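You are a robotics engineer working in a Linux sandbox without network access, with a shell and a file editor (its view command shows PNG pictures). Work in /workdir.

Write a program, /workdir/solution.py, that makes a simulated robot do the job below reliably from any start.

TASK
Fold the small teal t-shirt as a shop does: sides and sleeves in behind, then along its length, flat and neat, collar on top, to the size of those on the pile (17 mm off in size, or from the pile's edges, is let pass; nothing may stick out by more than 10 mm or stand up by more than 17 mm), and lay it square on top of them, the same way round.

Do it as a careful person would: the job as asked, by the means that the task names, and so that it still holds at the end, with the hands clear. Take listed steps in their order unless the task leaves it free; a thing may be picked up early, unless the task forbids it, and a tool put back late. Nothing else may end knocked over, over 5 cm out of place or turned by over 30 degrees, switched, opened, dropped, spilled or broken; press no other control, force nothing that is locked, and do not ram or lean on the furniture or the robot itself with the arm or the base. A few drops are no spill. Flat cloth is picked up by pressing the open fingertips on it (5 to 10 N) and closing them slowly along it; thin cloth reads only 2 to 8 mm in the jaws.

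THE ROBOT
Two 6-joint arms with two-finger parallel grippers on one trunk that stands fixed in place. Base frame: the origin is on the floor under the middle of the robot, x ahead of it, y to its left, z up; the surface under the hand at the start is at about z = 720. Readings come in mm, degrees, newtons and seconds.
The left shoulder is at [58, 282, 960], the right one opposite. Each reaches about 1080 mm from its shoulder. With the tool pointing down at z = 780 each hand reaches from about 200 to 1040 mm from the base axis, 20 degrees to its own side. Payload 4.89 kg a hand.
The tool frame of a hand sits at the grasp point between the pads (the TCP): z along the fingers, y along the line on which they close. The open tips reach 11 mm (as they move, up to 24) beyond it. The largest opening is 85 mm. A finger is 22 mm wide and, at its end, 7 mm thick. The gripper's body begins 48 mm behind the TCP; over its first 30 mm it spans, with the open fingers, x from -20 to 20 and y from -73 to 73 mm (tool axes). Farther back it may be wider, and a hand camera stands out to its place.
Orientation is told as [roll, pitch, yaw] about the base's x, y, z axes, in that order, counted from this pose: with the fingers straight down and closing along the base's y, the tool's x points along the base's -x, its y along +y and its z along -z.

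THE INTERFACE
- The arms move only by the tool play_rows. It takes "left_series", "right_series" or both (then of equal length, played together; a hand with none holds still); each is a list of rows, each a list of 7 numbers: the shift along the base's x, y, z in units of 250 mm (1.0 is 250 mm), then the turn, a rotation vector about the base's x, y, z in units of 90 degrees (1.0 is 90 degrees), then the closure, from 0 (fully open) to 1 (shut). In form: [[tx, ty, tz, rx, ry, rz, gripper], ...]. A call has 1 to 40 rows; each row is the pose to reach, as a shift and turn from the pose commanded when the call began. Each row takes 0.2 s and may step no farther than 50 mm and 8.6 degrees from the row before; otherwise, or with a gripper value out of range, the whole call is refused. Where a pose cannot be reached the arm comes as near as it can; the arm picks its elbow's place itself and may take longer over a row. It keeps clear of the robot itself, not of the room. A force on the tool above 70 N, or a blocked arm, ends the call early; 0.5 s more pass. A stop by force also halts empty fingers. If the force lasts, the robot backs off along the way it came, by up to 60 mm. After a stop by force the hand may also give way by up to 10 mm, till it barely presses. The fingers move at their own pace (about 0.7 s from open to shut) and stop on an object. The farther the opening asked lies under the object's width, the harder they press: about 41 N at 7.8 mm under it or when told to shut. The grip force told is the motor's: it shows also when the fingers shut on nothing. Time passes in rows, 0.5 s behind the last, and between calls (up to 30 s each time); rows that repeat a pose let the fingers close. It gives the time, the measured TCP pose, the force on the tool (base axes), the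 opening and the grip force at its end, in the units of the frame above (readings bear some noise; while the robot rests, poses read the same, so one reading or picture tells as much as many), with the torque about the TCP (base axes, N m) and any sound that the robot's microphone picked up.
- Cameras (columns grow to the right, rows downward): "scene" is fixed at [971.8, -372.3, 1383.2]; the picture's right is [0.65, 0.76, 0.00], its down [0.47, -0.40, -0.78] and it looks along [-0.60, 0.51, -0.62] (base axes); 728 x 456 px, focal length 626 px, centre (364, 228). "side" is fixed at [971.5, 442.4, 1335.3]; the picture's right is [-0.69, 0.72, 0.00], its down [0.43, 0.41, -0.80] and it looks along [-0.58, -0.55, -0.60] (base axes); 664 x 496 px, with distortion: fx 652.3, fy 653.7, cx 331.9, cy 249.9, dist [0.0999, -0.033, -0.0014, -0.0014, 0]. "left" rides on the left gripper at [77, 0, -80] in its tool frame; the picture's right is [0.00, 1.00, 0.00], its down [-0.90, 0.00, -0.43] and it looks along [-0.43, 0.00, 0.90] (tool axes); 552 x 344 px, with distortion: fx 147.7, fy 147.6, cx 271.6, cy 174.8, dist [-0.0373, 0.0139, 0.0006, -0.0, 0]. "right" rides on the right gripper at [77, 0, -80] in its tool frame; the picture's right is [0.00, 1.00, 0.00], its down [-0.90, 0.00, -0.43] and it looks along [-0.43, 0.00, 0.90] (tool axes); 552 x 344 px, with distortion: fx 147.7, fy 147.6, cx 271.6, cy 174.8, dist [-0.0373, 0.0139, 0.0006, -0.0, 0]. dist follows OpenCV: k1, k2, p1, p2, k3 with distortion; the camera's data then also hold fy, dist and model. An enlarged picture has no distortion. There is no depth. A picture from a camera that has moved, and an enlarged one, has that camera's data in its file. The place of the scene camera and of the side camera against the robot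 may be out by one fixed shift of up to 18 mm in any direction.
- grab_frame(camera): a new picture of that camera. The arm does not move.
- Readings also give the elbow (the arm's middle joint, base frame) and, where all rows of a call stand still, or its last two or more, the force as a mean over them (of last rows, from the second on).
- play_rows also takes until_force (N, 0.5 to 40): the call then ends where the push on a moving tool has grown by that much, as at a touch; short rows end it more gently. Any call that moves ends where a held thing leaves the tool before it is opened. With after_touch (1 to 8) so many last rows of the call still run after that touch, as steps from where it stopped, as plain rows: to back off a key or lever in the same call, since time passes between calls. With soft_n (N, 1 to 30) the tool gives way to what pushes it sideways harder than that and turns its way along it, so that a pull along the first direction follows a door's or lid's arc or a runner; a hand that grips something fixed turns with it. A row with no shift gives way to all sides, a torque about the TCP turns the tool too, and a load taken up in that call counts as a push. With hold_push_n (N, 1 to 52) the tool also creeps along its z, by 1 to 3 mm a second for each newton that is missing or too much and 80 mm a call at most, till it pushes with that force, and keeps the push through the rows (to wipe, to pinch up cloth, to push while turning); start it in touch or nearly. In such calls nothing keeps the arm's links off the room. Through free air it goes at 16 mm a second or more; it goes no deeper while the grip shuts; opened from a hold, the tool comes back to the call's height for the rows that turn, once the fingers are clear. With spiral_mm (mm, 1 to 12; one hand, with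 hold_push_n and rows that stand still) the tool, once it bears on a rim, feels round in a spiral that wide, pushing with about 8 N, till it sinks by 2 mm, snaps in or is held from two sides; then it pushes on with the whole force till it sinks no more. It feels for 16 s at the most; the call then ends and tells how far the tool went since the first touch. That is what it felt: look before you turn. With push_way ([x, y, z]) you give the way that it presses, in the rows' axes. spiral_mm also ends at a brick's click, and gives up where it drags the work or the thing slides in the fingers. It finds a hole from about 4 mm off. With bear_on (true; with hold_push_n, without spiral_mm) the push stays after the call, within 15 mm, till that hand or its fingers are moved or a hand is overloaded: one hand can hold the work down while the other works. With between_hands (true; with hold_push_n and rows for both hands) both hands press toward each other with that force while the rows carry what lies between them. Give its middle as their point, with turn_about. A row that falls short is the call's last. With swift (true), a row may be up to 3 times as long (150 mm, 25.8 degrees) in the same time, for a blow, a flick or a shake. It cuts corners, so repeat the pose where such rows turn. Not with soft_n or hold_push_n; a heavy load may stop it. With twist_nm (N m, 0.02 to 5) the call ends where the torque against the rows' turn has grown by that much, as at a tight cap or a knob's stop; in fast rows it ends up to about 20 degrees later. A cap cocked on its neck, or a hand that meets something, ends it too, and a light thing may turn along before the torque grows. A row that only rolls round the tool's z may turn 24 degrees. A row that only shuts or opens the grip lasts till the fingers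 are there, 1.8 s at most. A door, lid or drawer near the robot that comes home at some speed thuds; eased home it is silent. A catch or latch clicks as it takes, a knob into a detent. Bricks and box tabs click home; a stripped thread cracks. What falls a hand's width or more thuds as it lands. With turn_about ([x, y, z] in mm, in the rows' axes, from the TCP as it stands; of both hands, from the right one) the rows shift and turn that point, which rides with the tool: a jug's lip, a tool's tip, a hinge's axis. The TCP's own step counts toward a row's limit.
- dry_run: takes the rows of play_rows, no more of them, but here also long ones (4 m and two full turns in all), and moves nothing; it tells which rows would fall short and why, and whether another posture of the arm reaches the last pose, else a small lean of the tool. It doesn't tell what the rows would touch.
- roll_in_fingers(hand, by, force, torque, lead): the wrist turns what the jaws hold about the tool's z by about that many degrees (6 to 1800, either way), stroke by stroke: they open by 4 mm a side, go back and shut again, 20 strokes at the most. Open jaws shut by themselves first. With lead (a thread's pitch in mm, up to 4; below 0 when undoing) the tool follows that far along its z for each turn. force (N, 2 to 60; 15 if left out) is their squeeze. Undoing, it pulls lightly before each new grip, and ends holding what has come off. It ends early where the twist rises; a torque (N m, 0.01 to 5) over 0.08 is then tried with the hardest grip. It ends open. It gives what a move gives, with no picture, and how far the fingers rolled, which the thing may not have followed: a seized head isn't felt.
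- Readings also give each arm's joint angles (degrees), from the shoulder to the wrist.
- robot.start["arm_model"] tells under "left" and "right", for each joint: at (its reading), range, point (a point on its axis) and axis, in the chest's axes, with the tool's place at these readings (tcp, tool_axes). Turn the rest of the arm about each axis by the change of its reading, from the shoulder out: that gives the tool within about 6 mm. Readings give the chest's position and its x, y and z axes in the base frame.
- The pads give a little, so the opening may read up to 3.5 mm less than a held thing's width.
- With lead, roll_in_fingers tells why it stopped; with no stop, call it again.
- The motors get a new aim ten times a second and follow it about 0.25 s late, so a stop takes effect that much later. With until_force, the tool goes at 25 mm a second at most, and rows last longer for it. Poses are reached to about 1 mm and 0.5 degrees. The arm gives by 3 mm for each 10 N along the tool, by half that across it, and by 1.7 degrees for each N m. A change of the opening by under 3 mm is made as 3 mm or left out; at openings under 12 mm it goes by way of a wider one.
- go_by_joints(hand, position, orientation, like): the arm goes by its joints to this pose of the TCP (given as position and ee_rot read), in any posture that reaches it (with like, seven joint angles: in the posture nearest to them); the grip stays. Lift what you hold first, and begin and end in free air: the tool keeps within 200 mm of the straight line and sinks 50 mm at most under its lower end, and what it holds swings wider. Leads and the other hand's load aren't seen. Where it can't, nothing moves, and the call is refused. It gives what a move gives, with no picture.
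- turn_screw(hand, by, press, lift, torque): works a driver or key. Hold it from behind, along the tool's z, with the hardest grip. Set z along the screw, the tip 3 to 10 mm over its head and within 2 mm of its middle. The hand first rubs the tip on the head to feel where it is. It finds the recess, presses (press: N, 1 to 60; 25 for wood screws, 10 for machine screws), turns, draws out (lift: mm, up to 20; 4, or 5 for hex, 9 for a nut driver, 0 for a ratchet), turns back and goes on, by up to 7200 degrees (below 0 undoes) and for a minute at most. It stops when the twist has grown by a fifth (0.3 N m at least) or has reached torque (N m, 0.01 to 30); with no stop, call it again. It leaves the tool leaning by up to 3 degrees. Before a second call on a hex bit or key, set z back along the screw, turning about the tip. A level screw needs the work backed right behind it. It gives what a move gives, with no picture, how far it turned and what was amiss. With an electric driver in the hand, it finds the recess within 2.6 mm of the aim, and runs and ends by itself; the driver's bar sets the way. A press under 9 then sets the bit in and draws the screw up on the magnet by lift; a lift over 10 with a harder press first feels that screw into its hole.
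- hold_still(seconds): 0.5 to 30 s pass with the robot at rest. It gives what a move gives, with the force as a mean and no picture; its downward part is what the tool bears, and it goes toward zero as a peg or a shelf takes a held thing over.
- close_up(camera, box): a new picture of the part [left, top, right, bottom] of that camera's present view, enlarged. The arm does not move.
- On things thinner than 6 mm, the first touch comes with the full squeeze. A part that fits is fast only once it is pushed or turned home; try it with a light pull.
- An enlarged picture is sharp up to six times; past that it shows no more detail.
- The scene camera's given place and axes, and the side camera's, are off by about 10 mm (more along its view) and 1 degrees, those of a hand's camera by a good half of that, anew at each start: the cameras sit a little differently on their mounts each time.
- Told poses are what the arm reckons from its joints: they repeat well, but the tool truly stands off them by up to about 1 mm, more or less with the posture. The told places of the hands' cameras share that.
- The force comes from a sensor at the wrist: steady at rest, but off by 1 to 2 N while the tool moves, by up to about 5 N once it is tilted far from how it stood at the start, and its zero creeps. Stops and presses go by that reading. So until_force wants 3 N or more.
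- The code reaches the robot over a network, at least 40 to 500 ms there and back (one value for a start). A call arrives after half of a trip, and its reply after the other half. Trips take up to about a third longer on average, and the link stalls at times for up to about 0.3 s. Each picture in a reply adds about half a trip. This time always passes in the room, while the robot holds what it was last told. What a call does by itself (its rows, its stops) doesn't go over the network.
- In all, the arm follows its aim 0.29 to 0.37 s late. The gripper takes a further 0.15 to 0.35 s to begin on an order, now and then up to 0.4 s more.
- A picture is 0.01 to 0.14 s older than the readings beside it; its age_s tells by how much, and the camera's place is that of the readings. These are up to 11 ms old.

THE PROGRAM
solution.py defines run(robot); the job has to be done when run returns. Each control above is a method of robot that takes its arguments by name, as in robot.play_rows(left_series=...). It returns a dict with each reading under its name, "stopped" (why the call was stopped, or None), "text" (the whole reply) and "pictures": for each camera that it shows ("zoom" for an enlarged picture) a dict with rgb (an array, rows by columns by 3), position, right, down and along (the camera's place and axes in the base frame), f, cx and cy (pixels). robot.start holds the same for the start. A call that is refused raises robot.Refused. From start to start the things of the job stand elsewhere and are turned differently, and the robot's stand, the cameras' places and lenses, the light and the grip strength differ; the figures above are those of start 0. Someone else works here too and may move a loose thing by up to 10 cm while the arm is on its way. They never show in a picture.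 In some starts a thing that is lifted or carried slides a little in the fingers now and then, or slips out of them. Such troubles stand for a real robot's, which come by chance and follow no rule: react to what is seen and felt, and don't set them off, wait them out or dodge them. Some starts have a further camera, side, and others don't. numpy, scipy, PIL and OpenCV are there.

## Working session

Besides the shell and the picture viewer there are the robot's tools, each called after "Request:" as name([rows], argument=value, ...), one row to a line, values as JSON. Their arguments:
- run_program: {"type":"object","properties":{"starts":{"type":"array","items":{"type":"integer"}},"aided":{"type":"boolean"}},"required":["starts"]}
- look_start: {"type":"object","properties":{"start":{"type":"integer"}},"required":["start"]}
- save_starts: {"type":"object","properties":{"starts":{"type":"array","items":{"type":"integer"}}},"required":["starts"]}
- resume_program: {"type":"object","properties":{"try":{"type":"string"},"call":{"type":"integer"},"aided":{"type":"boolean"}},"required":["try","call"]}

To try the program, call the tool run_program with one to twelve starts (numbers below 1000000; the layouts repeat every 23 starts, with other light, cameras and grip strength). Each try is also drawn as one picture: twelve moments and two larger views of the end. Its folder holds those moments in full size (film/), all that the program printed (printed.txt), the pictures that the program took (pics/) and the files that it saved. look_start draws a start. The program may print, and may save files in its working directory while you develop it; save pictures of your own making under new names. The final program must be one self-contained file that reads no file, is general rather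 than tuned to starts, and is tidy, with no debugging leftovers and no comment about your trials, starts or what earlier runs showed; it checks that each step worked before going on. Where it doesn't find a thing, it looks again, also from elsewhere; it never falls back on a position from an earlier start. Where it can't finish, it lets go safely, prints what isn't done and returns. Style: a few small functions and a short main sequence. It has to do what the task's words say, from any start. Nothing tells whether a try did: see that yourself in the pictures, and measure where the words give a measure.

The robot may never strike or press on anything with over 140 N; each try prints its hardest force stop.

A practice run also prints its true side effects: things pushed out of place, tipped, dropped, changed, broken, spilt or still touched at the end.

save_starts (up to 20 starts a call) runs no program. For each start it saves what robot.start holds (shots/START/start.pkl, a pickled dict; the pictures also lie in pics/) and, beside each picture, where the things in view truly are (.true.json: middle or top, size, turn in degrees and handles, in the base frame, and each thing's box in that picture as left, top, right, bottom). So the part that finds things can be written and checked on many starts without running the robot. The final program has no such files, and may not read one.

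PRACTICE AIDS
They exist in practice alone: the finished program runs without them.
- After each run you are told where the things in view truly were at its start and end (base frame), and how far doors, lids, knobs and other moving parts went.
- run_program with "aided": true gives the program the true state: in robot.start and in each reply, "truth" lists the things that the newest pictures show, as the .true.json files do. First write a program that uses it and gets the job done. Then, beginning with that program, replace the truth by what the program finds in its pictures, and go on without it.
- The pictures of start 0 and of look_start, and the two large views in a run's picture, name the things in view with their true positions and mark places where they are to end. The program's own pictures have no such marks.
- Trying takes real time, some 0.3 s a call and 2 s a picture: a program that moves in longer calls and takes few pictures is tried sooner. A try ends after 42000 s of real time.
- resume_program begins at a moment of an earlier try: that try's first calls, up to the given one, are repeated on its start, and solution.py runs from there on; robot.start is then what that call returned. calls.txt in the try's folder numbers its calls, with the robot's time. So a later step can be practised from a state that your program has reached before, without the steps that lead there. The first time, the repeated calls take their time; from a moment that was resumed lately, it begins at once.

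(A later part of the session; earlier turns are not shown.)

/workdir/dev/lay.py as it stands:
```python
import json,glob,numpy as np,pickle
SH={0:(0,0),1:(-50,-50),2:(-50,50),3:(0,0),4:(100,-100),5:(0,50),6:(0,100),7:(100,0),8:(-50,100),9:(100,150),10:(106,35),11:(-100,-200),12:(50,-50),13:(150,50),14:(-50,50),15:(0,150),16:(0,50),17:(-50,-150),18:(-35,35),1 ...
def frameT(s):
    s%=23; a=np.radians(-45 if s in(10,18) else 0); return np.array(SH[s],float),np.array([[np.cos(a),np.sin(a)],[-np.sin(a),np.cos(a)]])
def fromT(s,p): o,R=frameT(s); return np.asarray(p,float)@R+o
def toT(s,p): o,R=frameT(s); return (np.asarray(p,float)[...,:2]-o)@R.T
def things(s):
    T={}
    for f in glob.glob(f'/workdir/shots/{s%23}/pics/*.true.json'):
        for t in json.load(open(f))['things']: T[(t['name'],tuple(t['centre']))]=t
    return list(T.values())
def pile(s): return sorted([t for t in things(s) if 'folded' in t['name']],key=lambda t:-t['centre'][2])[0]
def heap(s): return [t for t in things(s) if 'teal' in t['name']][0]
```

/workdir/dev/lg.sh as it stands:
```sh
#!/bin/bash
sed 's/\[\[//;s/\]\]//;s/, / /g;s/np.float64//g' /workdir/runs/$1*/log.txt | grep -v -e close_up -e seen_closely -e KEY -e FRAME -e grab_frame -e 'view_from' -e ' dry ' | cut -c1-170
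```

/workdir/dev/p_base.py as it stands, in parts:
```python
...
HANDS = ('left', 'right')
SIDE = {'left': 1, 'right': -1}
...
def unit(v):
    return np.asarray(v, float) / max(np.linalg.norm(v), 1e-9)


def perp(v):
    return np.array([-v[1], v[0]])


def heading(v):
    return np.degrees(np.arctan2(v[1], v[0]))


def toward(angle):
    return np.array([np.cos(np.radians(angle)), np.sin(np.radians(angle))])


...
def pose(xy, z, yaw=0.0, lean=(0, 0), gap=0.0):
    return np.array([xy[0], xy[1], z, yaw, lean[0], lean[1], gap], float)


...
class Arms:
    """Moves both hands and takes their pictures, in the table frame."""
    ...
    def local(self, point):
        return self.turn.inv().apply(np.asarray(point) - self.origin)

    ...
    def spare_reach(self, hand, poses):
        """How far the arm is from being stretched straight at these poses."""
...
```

```bash
cd /workdir/dev; for s in 1 5 4 0; do ./lg.sh 014_start$s/ 2>/dev/null | grep -B3 -A6 'turn_by_hem>lay_out>let_go' ; echo; done;  ./lg.sh 015 | tail -42
```

```text
      T -6 148 446] [8 -158 449] [81 -152 106] [27 157 102 neck [-35 -35 34] open 0.14 top 1178.0
19 [1581s t=84.8] turn_by_hem>lay_out>hang_and_lay l[440 152 7 -90 -15 0] F[-0.4 -2.2 -0.1] w1.9 r[440 -153 7 -90 -7 3] F[-0.1 1.5 1.2] w1.9  
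      T 432 148 8] [448 -155 5] [108 -203 5] [113 198 9 neck [30 -25 2] open 0.87 top 757.0
   = hang_and_lay 0
20 [1692s t=87.7] experiment>turn_by_hem>lay_out>let_go l[470 153 78 -90 -10 -1] F[-0.2 0.0 0.1] w44.4 r[470 -153 77 -90 0 6] F[0.8 -0.3 -0.3] w43.6  
      T 427 153 17] [450 -131 10] [117 -203 5] [113 199 9 neck [32 -25 2] open 0.89 top 757.0
   = body_box Box(centre=([240.06  -7.37]) axis=([-1.   -0.05]) length=(436.5533266903883) width=(310.08015906391074))
23 [1724s t=95.0] experiment>fold_side>pinch l[381 148 111 2 0 0] F[0.1 -0.2 0.5] w31.9 r[250 -320 299 0 0 0] F[0.6 -0.6 -0.1] w85.2  
25 [1766s t=97.3] experiment>fold_side>pinch l[381 150 2 2 0 0] F[-0.2 -0.1 0.6] w31.9  
26 [1872s t=99.4] experiment>fold_side>pinch l[381 150 17 2 0 0] F[-0.1 0.3 0.7] w1.9  
      T 435 157 19] [455 -125 10] [120 -201 5] [113 204 9 neck [36 -22 2] open 0.88 top 757.0
27 [1944s t=101.4] experiment>fold_side>turn_over l[377 56 14 3 1 25] F[0.1 -1.0 0.1] w1.9  
      T 425 39 11] [455 -125 10] [120 -201 5] [135 203 7 neck [37 -20 3] open 0.81 top 755.0
28 [1976s t=103.8] experiment>fold_side>turn_over>let_go l[376 26 84 3 1 25] F[0.9 -0.3 0.6] w30.0  
      T 425 39 13] [455 -125 10] [120 -201 5] [135 203 7 neck [37 -20 3] open 0.81 top 755.0
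31 [1989s t=109.8] experiment>fold_side>pinch l[146 205 112 3 0 0] F[0.7 -0.7 0.1] w31.9 r[250 -320 300 0 0 0] F[0.1 -0.1 0.2] w85.2  
33 [2010s t=112.1] experiment>fold_side>pinch l[146 204 2 3 0 0] F[-0.1 0.3 1.9] w31.9  
      T 425 39 13] [455 -125 10] [120 -201 5] [133 204 5 neck [37 -20 3] open 0.81 top 754.0
34 [2046s t=114.3] experiment>fold_side>pinch l[146 204 17 3 0 0] F[1.2 0.4 0.1] w1.9  
      T 424 40 15] [455 -125 10] [120 -201 5] [136 204 25 neck [37 -20 3] open 0.82 top 749.0
35 [2088s t=117.2] experiment>fold_side>turn_over l[135 -19 18 3 2 45] F[0.0 -0.9 0.9] w1.9  
      T 426 39 10] [455 -125 10] [120 -201 5] [124 -25 24 neck [36 -22 2] open 0.73 top 757.0
36 [2123s t=119.5] experiment>fold_side>turn_over>let_go l[133 -49 88 3 2 45] F[0.2 -1.0 0.7] w30.0  
      T 426 39 10] [455 -125 10] [120 -201 5] [124 -35 12 neck [36 -22 2] open 0.73 top 750.0
39 [2136s t=125.6] experiment>fold_side>pinch l[250 321 300 0 0 0] F[0.0 0.2 0.7] w84.8 r[395 -146 111 2 0 1] F[0.1 0.0 0.3] w32.4  
41 [2149s t=127.9] experiment>fold_side>pinch r[396 -147 2 3 0 0] F[0.2 -0.8 2.3] w32.4  
      T 426 39 10] [455 -125 9] [120 -201 5] [124 -35 12 neck [36 -22 2] open 0.73 top 750.0
42 [2188s t=130.2] experiment>fold_side>pinch r[395 -147 17 3 0 0] F[-0.2 -0.4 0.1] w1.9  
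      T 432 28 10] [461 -137 7] [119 -202 5] [126 -37 12 neck [39 -22 2] open 0.73 top 750.0
43 [2221s t=132.1] experiment>fold_side>turn_over r[383 -59 14 3 7 -23] F[-0.4 -0.3 0.6] w1.9  
      T 432 29 10] [427 -93 29] [130 -200 5] [126 -37 12 neck [39 -22 2] open 0.66 top 755.0
44 [2252s t=134.4] experiment>fold_side>turn_over>let_go r[379 -30 83 3 10 -20] F[-0.3 -0.2 -0.1] w30.0  
      T 432 29 10] [430 -93 30] [129 -200 5] [126 -37 12 neck [39 -22 2] open 0.66 top 757.0
47 [2267s t=140.7] experiment>fold_side>pinch l[250 320 300 0 0 0] F[-0.4 0.5 0.8] w84.8 r[146 -209 111 3 0 0] F[0.4 0.1 0.4] w31.6  
49 [2290s t=143.0] experiment>fold_side>pinch r[146 -208 3 3 0 1] F[-0.4 -1.1 7.5] w31.6  
      T 432 29 10] [431 -93 30] [129 -201 1] [126 -37 12 neck [39 -22 2] open 0.66 top 757.0
50 [2347s t=145.1] experiment>fold_side>pinch r[146 -208 17 3 0 0] F[0.2 -0.4 -0.4] w1.6  
      T 432 29 10] [431 -92 31] [129 -210 7] [128 -39 12 neck [42 -25 2] open 0.67 top 758.0
51 [2495s t=148.4] experiment>fold_side>turn_over r[131 -25 21 2 4 -45] F[0.4 0.1 0.8] w1.2  
      T 432 29 10] [433 -82 36] [116 -41 21] [126 -39 5 neck [41 -25 2] open 0.57 top 764.0
52 [2576s t=150.6] experiment>fold_side>turn_over>let_go r[129 4 91 3 4 -45] F[0.3 0.9 0.2] w30.4  
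      T 432 29 10] [433 -83 36] [116 -39 22] [126 -39 5 neck [41 -25 2] open 0.58 top 763.0
```

```bash
cd /workdir/dev; cat > lg.sh <<'E'
#!/bin/bash
f=/workdir/runs/$1/log.txt; [ -f $f ] || f=$(ls /workdir/runs/$1*/log.txt|head -1)
sed 's/\[\[//;s/\]\]//;s/, / /g;s/np.float64//g' $f | grep -v -e close_up -e seen_closely -e KEY -e FRAME -e grab_frame -e 'view_from' -e ' dry ' | cut -c1-170
E
for s in 0 4; do ./lg.sh 014_start$s | grep -A200 'fold_length' | grep -v '^      T' | head -32; echo; done; for s in 1 5 4 ; do ./lg.sh 014_start$s | grep -B3 -A4 'turn_by_hem>lay_out>let_go' ; echo; done
```

```text
74 [5352s t=161.9] fold_length>pinch l[45 86 112 -98 -1 -6] F[0.3 0.6 0.5] w32.4 r[33 -71 111 82 1 6] F[0.7 -0.8 0.2] w31.9  
77 [5392s t=164.8] fold_length>pinch l[43 86 2 -98 -1 -6] F[0.6 0.2 4.0] w32.4 r[24 -69 2 82 1 6] F[0.7 -0.3 2.9] w31.9  
78 [5506s t=167.1] fold_length>pinch l[43 87 17 -98 -1 -6] F[-0.5 0.1 0.0] w0.0 r[25 -69 18 82 1 6] F[0.3 -0.5 -0.1] w0.0  
79 [5524s t=169.4] fold_length>pinch l[44 86 111 -98 -1 -6] F[0.0 0.0 -0.5] w31.9 r[33 -71 112 82 1 6] F[-0.1 -0.1 0.3] w31.9  
82 [5570s t=172.2] fold_length>pinch l[29 88 2 -98 -1 -6] F[0.0 0.8 4.2] w37.2 r[17 -69 3 82 1 6] F[0.1 -1.1 4.9] w36.8  
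83 [5682s t=174.5] fold_length>pinch l[29 89 16 -98 -1 -6] F[-0.2 0.1 0.1] w0.0 r[16 -68 17 82 1 6] F[0.8 -0.4 -0.4] w1.2  
84 [5742s t=176.2] fold_length>pinch l[45 87 111 -98 -1 -6] F[-0.4 0.3 0.8] w31.9  
86 [5869s t=178.6] fold_length>pinch l[50 85 2 -98 -1 -6] F[-0.1 0.6 4.5] w42.0  
87 [6277s t=184.9] fold_length>pinch l[50 86 16 -98 -1 -6] F[0.5 0.5 -0.6] w5.2  
88 [6339s t=186.2] fold_length l[18 90 16 -98 -1 -6] F[1.1 -0.2 -0.1] w5.2 r[-15 -64 18 82 1 6] F[0.6 -0.3 0.3] w1.2  
89 [6543s t=190.4] fold_length>turn_over l[439 32 20 -98 -12 -4] F[0.0 0.2 0.0] w3.6 r[430 -125 21 82 -9 9] F[0.6 -0.6 0.7] w1.2  
90 [6624s t=192.7] fold_length>turn_over>let_go l[469 28 89 -98 -5 -7] F[0.1 0.0 -0.3] w35.5 r[459 -129 89 82 -3 12] F[0.7 -0.7 0.0] w36.0  
   = fold_length (([339.58 -16.85]) ([ 0.99 -0.14]))
   = find_pile_again Box(centre=([ 317.38 -381.06]) axis=([ 0.99 -0.11]) length=(228.7432200682927) width=(187.34672326893082))
95 [6659s t=202.8] stack>pinch l[249 321 300 0 0 0] F[0.2 0.2 0.5] w85.2 r[273 -109 111 -30 0 0] F[0.4 -0.3 0.8] w45.6  
97 [6704s t=205.1] stack>pinch r[272 -111 7 -30 0 0] F[0.2 1.0 11.7] w46.8  
98 [6796s t=207.4] stack>pinch r[270 -113 17 -30 0 0] F[0.0 -0.4 -0.3] w1.6  
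99 [6942s t=212.8] stack r[296 -478 82 -6 -2 -16] F[-0.5 0.4 0.6] w1.6  
101 [7011s t=214.9] _run_code>stack r[295 -478 68 -6 -2 -16] F[0.3 0.5 1.6] w1.6  
102 [7094s t=217.3] stack>let_go r[294 -496 138 -6 -2 -16] F[0.4 -0.3 0.0] w36.4  

74 [6359s t=181.0] fold_length>pinch l[40 73 112 -95 -1 -6] F[-0.3 -1.2 0.3] w32.3 r[34 -78 112 86 1 6] F[0.1 -1.1 -0.3] w32.3  
77 [6410s t=184.3] fold_length>pinch l[38 73 3 -95 0 -6] F[-0.9 -0.9 3.6] w32.3 r[32 -78 3 86 1 6] F[-0.6 -0.3 4.4] w32.3  
78 [6510s t=186.6] fold_length>pinch l[38 73 18 -95 -1 -6] F[-1.0 -0.4 -0.3] w0.0 r[32 -79 17 86 0 6] F[0.5 -0.6 0.5] w1.7  
79 [6575s t=188.4] fold_length>pinch l[40 73 112 -94 0 -6] F[-0.2 -0.4 -0.3] w32.0  
81 [6660s t=191.0] fold_length>pinch l[26 74 3 -95 0 -6] F[-1.1 -0.2 3.7] w37.1  
82 [6739s t=193.5] fold_length>pinch l[25 74 17 -95 -1 -6] F[-0.9 -0.1 -0.1] w0.0  
83 [6799s t=195.9] fold_length>pinch l[40 73 112 -95 -1 -6] F[-0.5 -0.4 -0.6] w32.0  
85 [6862s t=198.5] fold_length>pinch l[17 75 2 -94 0 -6] F[-0.8 0.0 2.3] w42.2  
86 [6937s t=201.0] fold_length>pinch l[17 75 17 -94 0 -6] F[-0.5 -0.6 -0.7] w2.7  
87 [7007s t=203.0] fold_length l[-107 84 18 -94 0 -6] F[-0.4 0.1 0.2] w2.7 r[-92 -68 19 86 0 6] F[-0.1 -0.8 0.1] w1.7  
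88 [7171s t=207.7] fold_length>turn_over l[365 47 20 -95 -6 -7] F[-1.4 -1.2 0.2] w2.7 r[325 -101 21 85 -12 7] F[0.1 -0.2 0.0] w1.7  
89 [7230s t=210.5] fold_length>turn_over>let_go l[395 46 90 -95 1 -10] F[-0.9 -0.9 -0.2] w35.7 r[355 -104 90 86 -6 10] F[0.3 -0.2 -0.6] w35.7  
   = fold_length (([242.37  -9.34]) ([ 1.   -0.08]))
   = find_pile_again Box(centre=([ 221.47 -379.41]) axis=([ 1.   -0.09]) length=(225.8968963811535) width=(184.91037664246835))
94 [7259s t=221.9] stack>pinch l[250 322 300 0 0 0] F[-0.4 -0.3 0.4] w85.3 r[146 -52 112 -55 0 0] F[0.0 -0.6 0.3] w45.9  
96 [7296s t=224.5] stack>pinch r[145 -52 6 -55 1 0] F[2.3 0.9 11.2] w47.6  
97 [7362s t=226.7] stack>pinch r[143 -54 17 -55 0 0] F[0.3 -0.3 -0.3] w2.0  
98 [7533s t=232.6] stack r[202 -472 82 -5 -1 -16] F[0.0 0.9 -0.2] w2.0  
100 [7620s t=235.2] _run_code>stack r[202 -471 70 -5 -1 -16] F[-0.2 -0.2 2.5] w2.0 stopped in row 4 (right hand): the force on the tool changed 
101 [7681s t=237.7] stack>let_go r[200 -489 139 -5 -1 -16] F[0.2 -0.4 -0.5] w36.0  

54 [4848s t=111.5] turn_by_hem>lay_out>hang_and_lay l[440 149 8 -90 -15 0] F[-2.0 -3.0 1.8] w2.0 r[441 -149 8 -90 -15 0] F[0.4 1.7 1.3] w1.6  
      T 440 164 9] [443 -168 15] [114 -233 14] [98 188 12 neck [30 -12 2] open 0.92 top 755.0
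   = hang_and_lay 0
55 [4897s t=114.5] turn_by_hem>lay_out>let_go l[469 150 78 -90 -15 0] F[-1.6 -1.7 1.1] w43.9 r[470 -150 77 -90 -11 2] F[1.1 0.1 0.0] w44.5  
      T 475 150 4] [500 -173 9] [169 -265 14] [130 167 12 neck [71 -46 2] open 0.93 top 752.0
   = body_box Box(centre=([276.19 -26.76]) axis=([-1.   -0.07]) length=(445.3287731250955) width=(322.48502621928685))
58 [4915s t=121.1] fold_side>pinch l[131 173 112 3 0 0] F[-1.1 -0.1 0.0] w32.4 r[251 -320 300 0 0 0] F[0.1 0.0 0.4] w85.2  
60 [4943s t=123.0] fold_side>pinch l[132 171 3 4 0 0] F[-1.8 0.4 6.5] w32.4  

54 [4969s t=126.8] turn_by_hem>lay_out>hang_and_lay l[440 152 8 -90 -15 0] F[-0.4 -1.4 -0.3] w1.6 r[440 -153 8 -90 -1 7] F[-0.7 1.9 0.0] w1.6  
      T 441 168 12] [447 -169 11] [77 -161 3] [105 219 17 neck [27 -12 2] open 0.93 top 740.0
   = hang_and_lay 0
55 [5061s t=130.5] turn_by_hem>lay_out>let_go l[469 153 78 -90 -14 0] F[0.5 -0.4 -0.7] w44.4 r[469 -152 78 -90 5 11] F[-1.2 0.7 -1.2] w44.4  
      T 494 139 8] [498 -166 87] [135 -199 3] [150 181 17 neck [80 -54 2] open 0.92 top 813.0
      T 517 105 8] [511 -214 3] [137 -202 3] [178 175 17 neck [90 -54 2] open 0.93 top 739.0
   = body_box Box(centre=([299.52 -53.79]) axis=([-1.    0.01]) length=(442.8374785793106) width=(324.3744514864852))
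58 [5123s t=138.0] fold_side>pinch l[184 168 112 0 0 0] F[0.3 -0.3 0.3] w31.6 r[249 -320 300 0 0 0] F[0.0 0.2 -0.4] w85.2  

54 [5465s t=135.7] turn_by_hem>lay_out>hang_and_lay l[440 151 8 -90 4 -5] F[-1.5 -1.9 0.1] w2.0 r[439 -150 9 -90 8 8] F[-1.0 0.8 1.1] w1.7  
      T 444 163 1] [439 -170 13] [84 -185 3] [106 219 14 neck [32 -1 2] open 0.91 top 744.0
   = hang_and_lay 0
55 [5551s t=139.2] turn_by_hem>lay_out>let_go l[470 151 78 -90 12 -7] F[-0.9 -0.1 -1.2] w44.5 r[469 -150 79 -90 15 10] F[0.1 -0.4 -0.5] w44.5  
      T 447 157 5] [448 -167 9] [82 -186 3] [111 219 14 neck [32 0 2] open 0.93 top 744.0
   = body_box Box(centre=([236.93  -2.19]) axis=([-1.    0.01]) length=(441.9458375716141) width=(318.21996024349056))
58 [5581s t=146.9] fold_side>pinch l[128 217 112 0 0 0] F[-0.7 -0.3 -0.1] w31.6 r[249 -320 301 0 0 0] F[-0.1 -0.8 -0.3] w85.3  
60 [5627s t=149.5] fold_side>pinch l[128 217 3 0 0 0] F[-1.4 -0.1 3.9] w32.0  
```

```bash
cd /workdir/dev; ./lg.sh 014_start9 | tail -32; cat ../runs/014_start9/printed.txt | head; tail -5 ../runs/014_start9/calls.txt; grep -h -o 'stopped.*' ../runs/01[345]*/log.txt | cut -c1-70 | sed 's/row [0-9]*//' | sort | uniq -c
```

```text
43 [3471s t=86.9] turn_by_hem>pinch r[129 122 17 91 0 28] F[-0.6 0.4 -0.3] w1.6  
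      T 126 -177 4] [128 137 25] [387 230 2] [399 -219 1 neck [310 -5 2] open 0.69 top 748.0
44 [3754s t=91.1] turn_by_hem r[360 -150 119 6 14 9] F[0.2 -0.2 -0.6] w1.6  
      T 126 -178 5] [373 -149 122] [317 159 15] [399 -219 1 neck [310 -6 2] open 0.42 top 849.0
      T 126 -178 5] [374 -149 123] [317 159 15] [399 -219 1 neck [310 -6 2] open 0.42 top 850.0
47 [3971s t=96.2] turn_by_hem>pinch l[130 -158 112 90 0 0] F[0.1 -0.5 -0.1] w32.4  
      T 126 -178 5] [374 -149 122] [317 159 15] [399 -219 1 neck [310 -6 2] open 0.42 top 849.0
      T 126 -178 5] [374 -149 123] [317 159 15] [399 -219 1 neck [310 -6 2] open 0.42 top 850.0
49 [4047s t=98.2] turn_by_hem>pinch l[127 -159 3 90 0 0] F[-0.7 -0.2 4.2] w32.4  
      T 126 -177 7] [374 -149 123] [317 159 15] [399 -219 1 neck [310 -6 2] open 0.42 top 850.0
50 [4122s t=100.1] turn_by_hem>pinch l[126 -158 17 90 0 0] F[-0.3 0.2 -0.8] w1.6  
      T 125 -174 15] [374 -149 123] [320 160 16] [391 -222 1 neck [305 -8 2] open 0.42 top 850.0
51 [4396s t=104.2] turn_by_hem l[152 -99 324 -19 0 0] F[0.2 -0.2 -0.3] w0.0 r[335 -211 323 -31 15 9] F[0.0 -0.4 -0.5] w1.6 stopped in row 17 (left hand): the held thing l
      T 321 -127 56] [347 -217 323] [421 -75 14] [158 -263 1 neck [299 -72 2] open 0.28 top 1053.0
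Traceback (most recent call last):
  File "solution.py" line 833 in run
    _run(Spy(robot))
    ~~~~^^^^^^^^^^^^
  File "solution.py" line 706 in run
    turn_by_hem(arms look(arms (220 0)))
    ~~~~~~~~~~~^^^^^^^^^^^^^^^^^^^^^^^^^^^^
  File "solution.py" line 608 in turn_by_hem
    carry(arms {hand: [pose(middle + toward(side * angle) * 115 * (1 if hand == first else -1) z side * yaw)
    ~~~~~^^^^^^^^^^^^^^^^^^^^^^^^^^^^^^^^^^^^^^^^^^^^^^^^^^^^^^^^^^^^^^^^^^^^^^^^^^^^^^^^^^^^^^^^^^^^^^^^^^^^^^
  File "solution.py" line 502 in carry
    raise Failed('the cloth slipped or the arm was stopped')
<run_path>.Failed: the cloth slipped or the arm was stopped

47 96.2 s play_rows
48 96.3 s close_up
49 98.2 s play_rows
50 100.1 s play_rows
51 104.2 s play_rows
      1 stopped
      6 stopped in  (left hand): the force on the tool changed 
     11 stopped in  (left hand): the force on the tool changed  
      1 stopped in  (left hand): the held thing left the tool; 
     10 stopped in  (right hand): the force on the tool change 
     17 stopped in  (right hand): the force on the tool changed 
      1 stopped in  (right hand): the force on the tool passed  
      1 stopped')
```

```bash
cd /workdir/dev; cat > r3.py <<'E'
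from p_base import *
import lay
a=Arms.__new__(Arms); a.origin=np.array([0,0,720.]); a.turn=Rotation.identity(); a.base={h:a.local([60,420*SIDE[h],960]) for h in HANDS}
def need(h,xy,z):
    out=unit(np.array(xy)-a.base[h][:2])
    for l in range(0,91,2):
        if a.spare_reach(h,pose(xy,z,0,out*l))[0]>12: return l
    return 'X%d'%-max(a.spare_reach(h,pose(xy,z,0,out*l))[0] for l in range(0,91,2))
for n in range(23):
    p=lay.pile(n); c=lay.toT(n,p['centre'][:2]); ax=toward(p['yaw']+90+(45 if n in(10,18) else 0)); ax*=np.sign(ax[0]); L=perp(ax)
    side=c[1]+(abs(ax[0])*189+abs(ax[1])*229)/2; mid=lay.toT(n,(60,0))[1]
    lane=min(max(mid,side+275),134)
    def dist(q): d=np.array(q)-c; return np.hypot(max(0,abs(d@ax)-115),max(0,abs(d@L)-95))
    print(n,c.round(),round(heading(ax)),'side %.0f lane %.0f tip-pile %.0f'%(side,lane,dist((430+115,lane-243))),'hem',[need(h,lay.fromT(n,(880,lane+80*SIDE[h])),2) for h in HANDS],'edge',[need(h,lay.fromT(n,(800,lane+158*SIDE[h])),2) for h in HANDS],[need(h,lay.fromT(n,(800,lane+45*SIDE[h])),14) for h in HANDS],'crease',[need(h,lay.fromT(n,(685,lane+70*SIDE[h])),2) for h in HANDS])
E
python3 r3.py
```

```text
0 [ 754. -290.] -7 side -182 lane 93 tip-pile 111 hem [0, 4] edge [0, 0] [0, 0] crease [0, 0]
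1 [ 605. -254.] -3 side -154 lane 121 tip-pile 34 hem [0, 0] edge [0, 0] [0, 0] crease [0, 0]
2 [ 644. -293.] 2 side -195 lane 80 tip-pile 39 hem [0, 0] edge [0, 0] [0, 0] crease [0, 0]
3 [ 639. -298.] -4 side -196 lane 79 tip-pile 32 hem [0, 2] edge [0, 0] [0, 0] crease [0, 0]
4 [ 657. -242.] -6 side -136 lane 134 tip-pile 28 hem [14, 20] edge [0, 0] [0, 6] crease [0, 0]
5 [ 769. -244.] -17 side -120 lane 134 tip-pile 139 hem [0, 14] edge [0, 0] [0, 4] crease [0, 0]
6 [ 756. -204.] -4 side -102 lane 134 tip-pile 102 hem [0, 22] edge [0, 0] [0, 10] crease [0, 0]
7 [ 742. -223.] 9 side -112 lane 134 tip-pile 78 hem [8, 32] edge [0, 4] [0, 16] crease [0, 0]
8 [ 736. -273.] 6 side -167 lane 108 tip-pile 87 hem [0, 8] edge [0, 0] [0, 0] crease [0, 0]
9 [ 724. -280.] 11 side -165 lane 110 tip-pile 89 hem [2, 'X10'] edge [0, 18] [0, 38] crease [0, 8]
10 [ 728. -285.] 9 side -174 lane 101 tip-pile 86 hem ['X98', 0] edge ['X17', 0] ['X18', 0] crease [18, 0]
11 [ 763. -303.] -5 side -199 lane 134 tip-pile 143 hem [0, 0] edge [0, 0] [0, 0] crease [0, 0]
12 [ 702. -287.] 14 side -168 lane 107 tip-pile 90 hem [2, 10] edge [0, 0] [0, 0] crease [0, 0]
13 [ 657. -278.] 31 side -138 lane 134 tip-pile 108 hem [16, 'X14'] edge [0, 20] [0, 38] crease [0, 6]
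14 [ 623. -290.] 10 side -177 lane 98 tip-pile 61 hem [0, 0] edge [0, 0] [0, 0] crease [0, 0]
15 [ 707. -229.] 33 side -87 lane 134 tip-pile 94 hem [0, 30] edge [0, 2] [0, 18] crease [0, 0]
16 [ 690. -253.] 20 side -125 lane 134 tip-pile 90 hem [0, 14] edge [0, 0] [0, 4] crease [0, 0]
17 [ 689. -234.] -27 side -98 lane 134 tip-pile 70 hem [0, 0] edge [0, 0] [0, 0] crease [0, 0]
18 [ 716. -220.] 1 side -123 lane 134 tip-pile 58 hem ['X5', 0] edge [22, 0] [26, 0] crease [0, 0]
19 [ 757. -314.] -3 side -214 lane 100 tip-pile 124 hem [0, 0] edge [0, 0] [0, 0] crease [0, 0]
20 [ 667. -222.] -12 side -106 lane 134 tip-pile 28 hem [6, 42] edge [0, 10] [0, 24] crease [0, 0]
21 [ 700. -243.] 0 side -148 lane 126 tip-pile 51 hem [0, 0] edge [0, 0] [0, 0] crease [0, 0]
22 [ 633. -310.] 13 side -192 lane 83 tip-pile 71 hem [2, 8] edge [0, 0] [0, 0] crease [0, 0]
```

```bash
cd /workdir/dev; for s in 0 1 2 3 4 5 6 7 11 13 15; do echo "== $s"; ./lg.sh 014_start$s | grep -A12 -m1 'turn_by_hem>pinch' | grep -A1 -m1 'w[12]\.[0-9] ' | cut -c1-110;  ./lg.sh 014_start$s | grep -B3 -A1 'turn_by_hem>lay_out>let_go' | grep -v hang_and_lay\ 0 | sed 's/turn_by_hem>lay_out>//' | cut -c1-130; done
```

```text
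== 0
41 [3763s t=86.8] turn_by_hem>pinch r[145 152 17 89 0 0] F[1.0 -0.4 -0.2] w1.6  
      T 136 -151 4] [145 169 24] [344 237 1] [402 -199 1 neck [290 -9 2] open 0.69 top 748.0
54 [4835s t=118.9] hang_and_lay l[440 150 8 -90 -15 0] F[0.4 -2.1 0.2] w1.9 r[441 -150 8 -90 -7 4] F[-0.1 2.1 0.0] w1.6  
      T 441 166 14] [441 -169 12] [82 -175 7] [111 218 13 neck [26 0 2] open 0.92 top 748.0
55 [4878s t=122.5] let_go l[469 150 78 -90 -10 -1] F[-0.3 -0.8 0.6] w43.6 r[469 -149 78 -90 -1 6] F[0.8 -0.4 0.0] w43.9  
      T 447 162 10] [451 -160 4] [83 -175 7] [112 218 13 neck [26 0 2] open 0.93 top 748.0
== 1
41 [3899s t=82.7] turn_by_hem>pinch r[144 148 18 88 0 0] F[1.4 -0.1 -0.2] w1.6  
      T 135 -152 4] [144 163 25] [359 229 1] [402 -193 3 neck [294 -10 2] open 0.68 top 750.0
54 [4848s t=111.5] hang_and_lay l[440 149 8 -90 -15 0] F[-2.0 -3.0 1.8] w2.0 r[441 -149 8 -90 -15 0] F[0.4 1.7 1.3] w1.6  
      T 440 164 9] [443 -168 15] [114 -233 14] [98 188 12 neck [30 -12 2] open 0.92 top 755.0
55 [4897s t=114.5] let_go l[469 150 78 -90 -15 0] F[-1.6 -1.7 1.1] w43.9 r[470 -150 77 -90 -11 2] F[1.1 0.1 0.0] w44.5  
      T 475 150 4] [500 -173 9] [169 -265 14] [130 167 12 neck [71 -46 2] open 0.93 top 752.0
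== 2
41 [3486s t=82.3] turn_by_hem>pinch r[167 186 17 87 0 1] F[-0.2 0.1 0.3] w2.5  
      T 152 -100 5] [167 200 22] [340 241 1] [392 -175 1 neck [275 6 2] open 0.62 top 750.0
58 [4783s t=116.7] hang_and_lay l[440 140 8 -90 -15 0] F[-0.5 -2.2 0.5] w2.5 r[440 -140 9 -90 -12 1] F[0.1 1.8 0.3] w2.1  
      T 440 147 5] [442 -156 14] [77 -129 2] [106 215 4 neck [28 9 3] open 0.87 top 744.0
59 [4834s t=120.2] let_go l[469 141 78 -90 -15 0] F[0.4 -0.4 -0.4] w44.1 r[469 -140 78 -90 -6 5] F[-0.3 0.2 0.5] w44.1  
      T 444 154 15] [453 -131 5] [82 -130 2] [106 215 4 neck [29 8 3] open 0.87 top 744.0
== 3
41 [3629s t=86.2] turn_by_hem>pinch r[147 146 18 87 0 0] F[0.4 0.4 -0.4] w1.7  
      T 131 -154 5] [146 166 29] [330 226 3] [400 -197 1 neck [289 -24 2] open 0.69 top 749.0
58 [4913s t=121.6] hang_and_lay l[440 139 8 -90 -15 0] F[0.2 -0.8 1.2] w2.7 r[440 -139 7 -90 -7 3] F[-0.4 2.0 0.3] w1.7  
      T 438 148 8] [440 -161 13] [80 -170 4] [102 201 14 neck [28 5 2] open 0.91 top 750.0
59 [4960s t=125.2] let_go l[469 140 78 -90 -9 -1] F[0.4 0.3 0.3] w43.9 r[470 -139 78 -90 -1 6] F[0.3 0.4 0.1] w44.5  
      T 449 151 4] [451 -159 8] [80 -170 4] [107 201 14 neck [28 5 2] open 0.92 top 750.0
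== 4
41 [4467s t=100.5] turn_by_hem>pinch r[147 144 17 89 0 0] F[0.2 -1.1 -0.5] w1.7  
      T 138 -157 4] [146 162 24] [349 234 2] [403 -203 1 neck [298 -14 2] open 0.69 top 747.0
54 [5465s t=135.7] hang_and_lay l[440 151 8 -90 4 -5] F[-1.5 -1.9 0.1] w2.0 r[439 -150 9 -90 8 8] F[-1.0 0.8 1.1] w1.7  
      T 444 163 1] [439 -170 13] [84 -185 3] [106 219 14 neck [32 -1 2] open 0.91 top 744.0
55 [5551s t=139.2] let_go l[470 151 78 -90 12 -7] F[-0.9 -0.1 -1.2] w44.5 r[469 -150 79 -90 15 10] F[0.1 -0.4 -0.5] w44.5  
      T 447 157 5] [448 -167 9] [82 -186 3] [111 219 14 neck [32 0 2] open 0.93 top 744.0
== 5
41 [3878s t=93.3] turn_by_hem>pinch r[128 136 17 94 0 0] F[0.4 0.1 0.0] w1.6  
      T 143 -164 4] [126 155 25] [367 244 1] [406 -192 1 neck [305 5 2] open 0.7 top 749.0
54 [4969s t=126.8] hang_and_lay l[440 152 8 -90 -15 0] F[-0.4 -1.4 -0.3] w1.6 r[440 -153 8 -90 -1 7] F[-0.7 1.9 0.0] w1.6  
      T 441 168 12] [447 -169 11] [77 -161 3] [105 219 17 neck [27 -12 2] open 0.93 top 740.0
55 [5061s t=130.5] let_go l[469 153 78 -90 -14 0] F[0.5 -0.4 -0.7] w44.4 r[469 -152 78 -90 5 11] F[-1.2 0.7 -1.2] w44.4  
      T 494 139 8] [498 -166 87] [135 -199 3] [150 181 17 neck [80 -54 2] open 0.92 top 813.0
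== 6
41 [3726s t=85.5] turn_by_hem>pinch r[154 150 17 87 1 12] F[-0.7 -0.1 -0.3] w1.9  
      T 137 -148 5] [147 167 24] [356 231 1] [403 -201 1 neck [292 -10 2] open 0.67 top 751.0
54 [4806s t=116.9] hang_and_lay l[439 139 8 -90 -15 0] F[-0.2 -2.9 1.3] w1.9 r[439 -137 8 -90 4 12] F[-0.6 1.1 0.3] w1.9  
      T 444 148 1] [446 -154 9] [85 -191 1] [110 222 15 neck [25 -3 2] open 0.93 top 745.0
55 [4851s t=120.2] let_go l[469 138 78 -90 -13 0] F[-0.8 -1.3 0.5] w43.9 r[470 -137 78 -90 10 16] F[-0.7 0.9 -0.2] w43.6  
      T 447 143 2] [448 -158 8] [85 -191 1] [114 222 15 neck [25 -2 2] open 0.94 top 741.0
== 7
41 [3942s t=85.5] turn_by_hem>pinch r[146 148 17 90 0 6] F[0.4 0.2 -0.6] w1.9  
      T 139 -148 4] [138 166 24] [361 237 1] [407 -199 1 neck [293 -3 2] open 0.68 top 750.0
54 [5001s t=116.0] hang_and_lay l[440 144 8 -90 1 -2] F[-0.7 -1.7 0.4] w1.9 r[440 -144 9 -90 15 13] F[1.3 2.0 -1.2] w1.6  
      T 440 159 7] [450 -155 15] [82 -179 4] [93 182 8 neck [29 -12 2] open 0.87 top 758.0
55 [5059s t=118.5] let_go l[470 145 78 -90 9 -4] F[-0.5 -0.2 0.3] w44.2 r[470 -144 78 -90 22 16] F[1.8 1.1 -2.1] w44.2  
      T 484 139 3] [497 -158 93] [140 -218 4] [144 161 12 neck [81 -55 2] open 0.88 top 817.0
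== 11
43 [3681s t=84.4] turn_by_hem>pinch l[137 -132 18 -93 0 0] F[0.2 -0.2 -0.2] w2.0  
      T 136 -150 24] [154 166 10] [336 215 1] [401 -206 7 neck [296 -27 2] open 0.68 top 754.0
56 [4859s t=114.0] hang_and_lay l[439 153 8 90 -15 0] F[-0.2 -1.4 0.9] w1.7 r[440 -153 8 90 -15 0] F[0.2 -0.2 0.0] w2.9  
      T 441 173 12] [441 -169 14] [96 -216 8] [105 172 10 neck [28 -11 2] open 0.93 top 757.0
57 [4894s t=117.1] let_go l[469 153 78 90 -15 0] F[1.1 -0.1 0.5] w43.5 r[470 -154 78 90 -15 0] F[0.1 -1.7 -0.4] w44.1  
      T 445 172 7] [456 -150 8] [107 -216 8] [103 174 10 neck [29 -11 2] open 0.93 top 756.0
== 13
41 [3589s t=79.9] turn_by_hem>pinch r[133 120 18 90 0 20] F[0.1 -0.8 -0.8] w1.8  
      T 122 -177 5] [130 133 18] [386 214 1] [412 -207 1 neck [309 -12 2] open 0.7 top 749.0
54 [4697s t=111.8] hang_and_lay l[421 145 8 -90 5 -2] F[-0.1 -0.8 1.3] w2.1 r[420 -146 8 -90 27 20] F[0.0 0.1 -1.0] w1.8  
      T 420 161 14] [419 -123 2] [52 -153 1] [80 208 17 neck [9 2 2] open 0.87 top 750.0
   = hang_and_lay 20
55 [4754s t=115.3] let_go l[450 146 77 -90 14 -3] F[0.1 0.2 0.5] w44.1 r[449 -144 78 -90 36 25] F[-0.1 -0.7 -0.7] w44.1  
      T 424 161 4] [413 -122 8] [56 -153 1] [80 208 17 neck [10 1 2] open 0.86 top 750.0
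== 15
41 [3798s t=87.7] turn_by_hem>pinch r[134 120 18 90 0 14] F[1.3 -0.9 1.1] w1.9  
      T 128 -178 4] [125 135 24] [385 220 1] [405 -207 4 neck [312 -12 2] open 0.71 top 752.0
54 [4962s t=119.5] hang_and_lay l[440 145 9 -90 -15 0] F[-0.6 -2.0 0.8] w1.9 r[440 -146 8 -90 8 16] F[0.3 0.8 1.1] w1.9  
      T 446 149 1] [447 -163 7] [79 -178 6] [90 192 10 neck [26 -8 2] open 0.9 top 750.0
55 [5014s t=122.8] let_go l[469 146 79 -90 -14 0] F[-0.5 0.1 0.6] w43.9 r[470 -145 78 -90 14 20] F[1.3 -0.9 1.3] w43.9  
      T 450 140 2] [444 -164 13] [78 -179 5] [98 193 10 neck [27 -8 2] open 0.92 top 749.0
```

```bash
cd /workdir/dev; for d in ../runs/014_start* ../runs/013_start*; do echo "== $d $(grep -c . $d/log.txt)"; awk '/take_heap>pinch/{n++} n<3' $d/log.txt | awk '/FRAME/{f=NR} {l[NR]=$0} END{for(i=f;i<=NR;i++) if(l[i]~/^      T/) print l[i]}' | cut -c1-130 | head -3; done; python3 - <<'E'
import lay
for t in lay.things(4): print({k:v for k,v in t.items() if k in('name','centre','size','top_z','yaw')})
E
```

```text
== ../runs/014_start0 182
      T [[282, -77, 1], [265, -12, 1], [254, 29, 5], [309, -155, 1]] neck [298, 45, 1] open 0.24 top 793.0
      T [[282, -77, 1], [265, -12, 1], [255, 29, 1], [309, -155, 1]] neck [298, 49, 2] open 0.24 top 792.0
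== ../runs/014_start1 185
      T [[305, -122, 1], [264, -70, 1], [237, -37, 5], [362, -182, 1]] neck [271, -4, 1] open 0.24 top 793.0
      T [[305, -122, 1], [264, -70, 1], [238, -37, 1], [362, -183, 1]] neck [270, 0, 2] open 0.24 top 791.0
== ../runs/014_start11 179
      T [[281, -95, 1], [273, -28, 1], [268, 13, 5], [297, -176, 1]] neck [314, 24, 1] open 0.24 top 793.0
      T [[280, -95, 1], [273, -28, 1], [269, 13, 1], [297, -176, 1]] neck [316, 28, 2] open 0.24 top 791.0
== ../runs/014_start13 186
      T [[222, -101, 1], [196, -39, 1], [179, -1, 5], [261, -174, 1]] neck [220, 22, 1] open 0.24 top 793.0
      T [[222, -101, 1], [196, -39, 1], [179, 0, 1], [261, -174, 1]] neck [221, 28, 2] open 0.24 top 791.0
== ../runs/014_start15 180
      T [[306, -133, 1], [251, -94, 1], [218, -70, 5], [378, -175, 1]] neck [241, -29, 1] open 0.24 top 793.0
      T [[306, -133, 1], [251, -94, 1], [218, -70, 6], [379, -174, 1]] neck [241, -28, 1] open 0.24 top 792.0
== ../runs/014_start2 189
      T [[280, -107, 1], [267, -41, 1], [259, 0, 5], [303, -186, 1]] neck [304, 14, 1] open 0.24 top 793.0
      T [[280, -107, 1], [267, -41, 1], [260, 0, 1], [303, -186, 1]] neck [307, 18, 2] open 0.24 top 791.0
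== ../runs/014_start3 185
      T [[239, -21, 1], [204, 36, 1], [182, 71, 5], [289, -87, 1]] neck [219, 100, 1] open 0.24 top 793.0
      T [[239, -21, 1], [204, 36, 1], [183, 71, 1], [289, -87, 1]] neck [219, 104, 2] open 0.24 top 792.0
== ../runs/014_start4 178
      T [[218, -133, 1], [196, -70, 1], [181, -30, 5], [253, -208, 1]] neck [224, -10, 1] open 0.24 top 793.0
      T [[218, -133, 1], [196, -70, 1], [182, -30, 1], [253, -207, 1]] neck [223, -6, 2] open 0.24 top 792.0
== ../runs/014_start5 175
      T [[227, -165, 1], [199, -104, 1], [181, -67, 5], [269, -237, 1]] neck [221, -42, 1] open 0.24 top 793.0
      T [[227, -165, 1], [199, -104, 1], [181, -66, 1], [269, -237, 1]] neck [221, -38, 2] open 0.24 top 792.0
== ../runs/014_start6 185
      T [[304, -124, 1], [267, -69, 1], [244, -34, 5], [356, -189, 1]] neck [280, -4, 1] open 0.24 top 793.0
      T [[304, -124, 1], [267, -69, 1], [244, -33, 1], [355, -190, 1]] neck [281, 2, 2] open 0.24 top 791.0
== ../runs/014_start7 181
      T [[298, -95, 1], [272, -33, 1], [255, 6, 5], [336, -168, 1]] neck [297, 28, 1] open 0.24 top 793.0
      T [[298, -95, 1], [272, -33, 1], [257, 5, 1], [336, -168, 1]] neck [299, 32, 2] open 0.24 top 791.0
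== ../runs/014_start9 110
      T [[290, -19, 1], [282, 48, 1], [276, 89, 5], [307, -100, 1]] neck [322, 100, 1] open 0.24 top 793.0
      T [[290, -19, 1], [282, 48, 1], [276, 89, 4], [307, -98, 1]] neck [324, 103, 2] open 0.24 top 792.0
== ../runs/013_start0 8
      T [[716, 13, 721], [699, 78, 721], [688, 119, 725], [743, -65, 721]] neck [732.0, 135.0, 721.0] open 0.24 top 793.0
== ../runs/013_start10 8
      T [[662, -432, 721], [669, -366, 721], [673, -324, 725], [661, -515, 721]] neck [720.0, -324.0, 721.0] open 0.24 top 793.0
== ../runs/013_start11 8
      T [[612, -162, 721], [604, -95, 721], [599, -54, 725], [628, -243, 721]] neck [645.0, -43.0, 721.0] open 0.24 top 793.0
== ../runs/013_start13 8
      T [[801, 82, 721], [775, 144, 721], [758, 182, 725], [840, 9, 721]] neck [799.0, 205.0, 721.0] open 0.24 top 793.0
== ../runs/013_start15 8
      T [[738, 148, 721], [683, 187, 721], [649, 211, 725], [810, 107, 721]] neck [672.0, 252.0, 721.0] open 0.24 top 793.0
== ../runs/013_start17 8
      T [[614, -119, 721], [573, -65, 721], [547, -32, 725], [670, -179, 721]] neck [581.0, 0.0, 721.0] open 0.24 top 793.0
== ../runs/013_start18 8
      T [[472, -459, 721], [510, -404, 721], [533, -369, 725], [432, -531, 721]] neck [575.0, -391.0, 721.0] open 0.24 top 793.0
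== ../runs/013_start20 8
      T [[750, 61, 721], [708, 113, 721], [682, 146, 725], [807, 1, 721]] neck [715.0, 179.0, 721.0] open 0.24 top 793.0
== ../runs/013_start4 8
      T [[749, -97, 721], [727, -34, 721], [712, 6, 725], [784, -172, 721]] neck [755.0, 26.0, 721.0] open 0.24 top 793.0
== ../runs/013_start5 8
      T [[658, 16, 721], [629, 77, 721], [611, 114, 725], [700, -55, 721]] neck [651.0, 139.0, 721.0] open 0.24 top 793.0
== ../runs/013_start6 8
      T [[735, 104, 721], [698, 159, 721], [675, 194, 725], [787, 39, 721]] neck [711.0, 224.0, 721.0] open 0.24 top 793.0
== ../runs/013_start9 8
      T [[819, 239, 721], [811, 306, 721], [805, 347, 725], [836, 158, 721]] neck [851.0, 358.0, 721.0] open 0.24 top 793.0
{'name': 'small teal t-shirt', 'centre': [733.0, -87.0, 746.0], 'top_z': 793.0}
{'name': 'folded t-shirt', 'centre': [757.0, -342.0, 772.0], 'size': [189.0, 229.0, 21.0], 'yaw': -96.0}
{'name': 'folded t-shirt', 'centre': [755.0, -346.0, 751.0], 'size': [189.0, 229.0, 21.0], 'yaw': -95.0}
{'name': 'folded t-shirt', 'centre': [761.0, -354.0, 730.0], 'size': [189.0, 229.0, 21.0], 'yaw': -97.0}
{'name': 'raised panel', 'centre': [605.0, 375.0, 729.0], 'size': [104.0, 58.0, 19.0], 'yaw': -90.0}
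{'name': 'raised panel', 'centre': [697.0, 375.0, 729.0], 'size': [104.0, 58.0, 19.0], 'yaw': -90.0}
{'name': 'walnut peg', 'centre': [800.0, 324.0, 737.0], 'size': [14.0, 14.0, 22.0], 'yaw': -90.0}
{'name': 'walnut peg', 'centre': [800.0, 370.0, 737.0], 'size': [14.0, 14.0, 22.0], 'yaw': -90.0}
{'name': 'walnut peg', 'centre': [850.0, 324.0, 737.0], 'size': [14.0, 14.0, 22.0], 'yaw': -90.0}
{'name': 'peg holder', 'centre': [825.0, 370.0, 729.0], 'size': [132.0, 90.0, 18.0], 'yaw': -90.0}
{'name': 'walnut peg', 'centre': [800.0, 416.0, 737.0], 'size': [14.0, 14.0, 22.0], 'yaw': -90.0}
{'name': 'walnut peg', 'centre': [850.0, 370.0, 737.0], 'size': [14.0, 14.0, 22.0], 'yaw': -90.0}
{'name': 'walnut peg', 'centre': [850.0, 416.0, 737.0], 'size': [14.0, 14.0, 22.0], 'yaw': -90.0}
```

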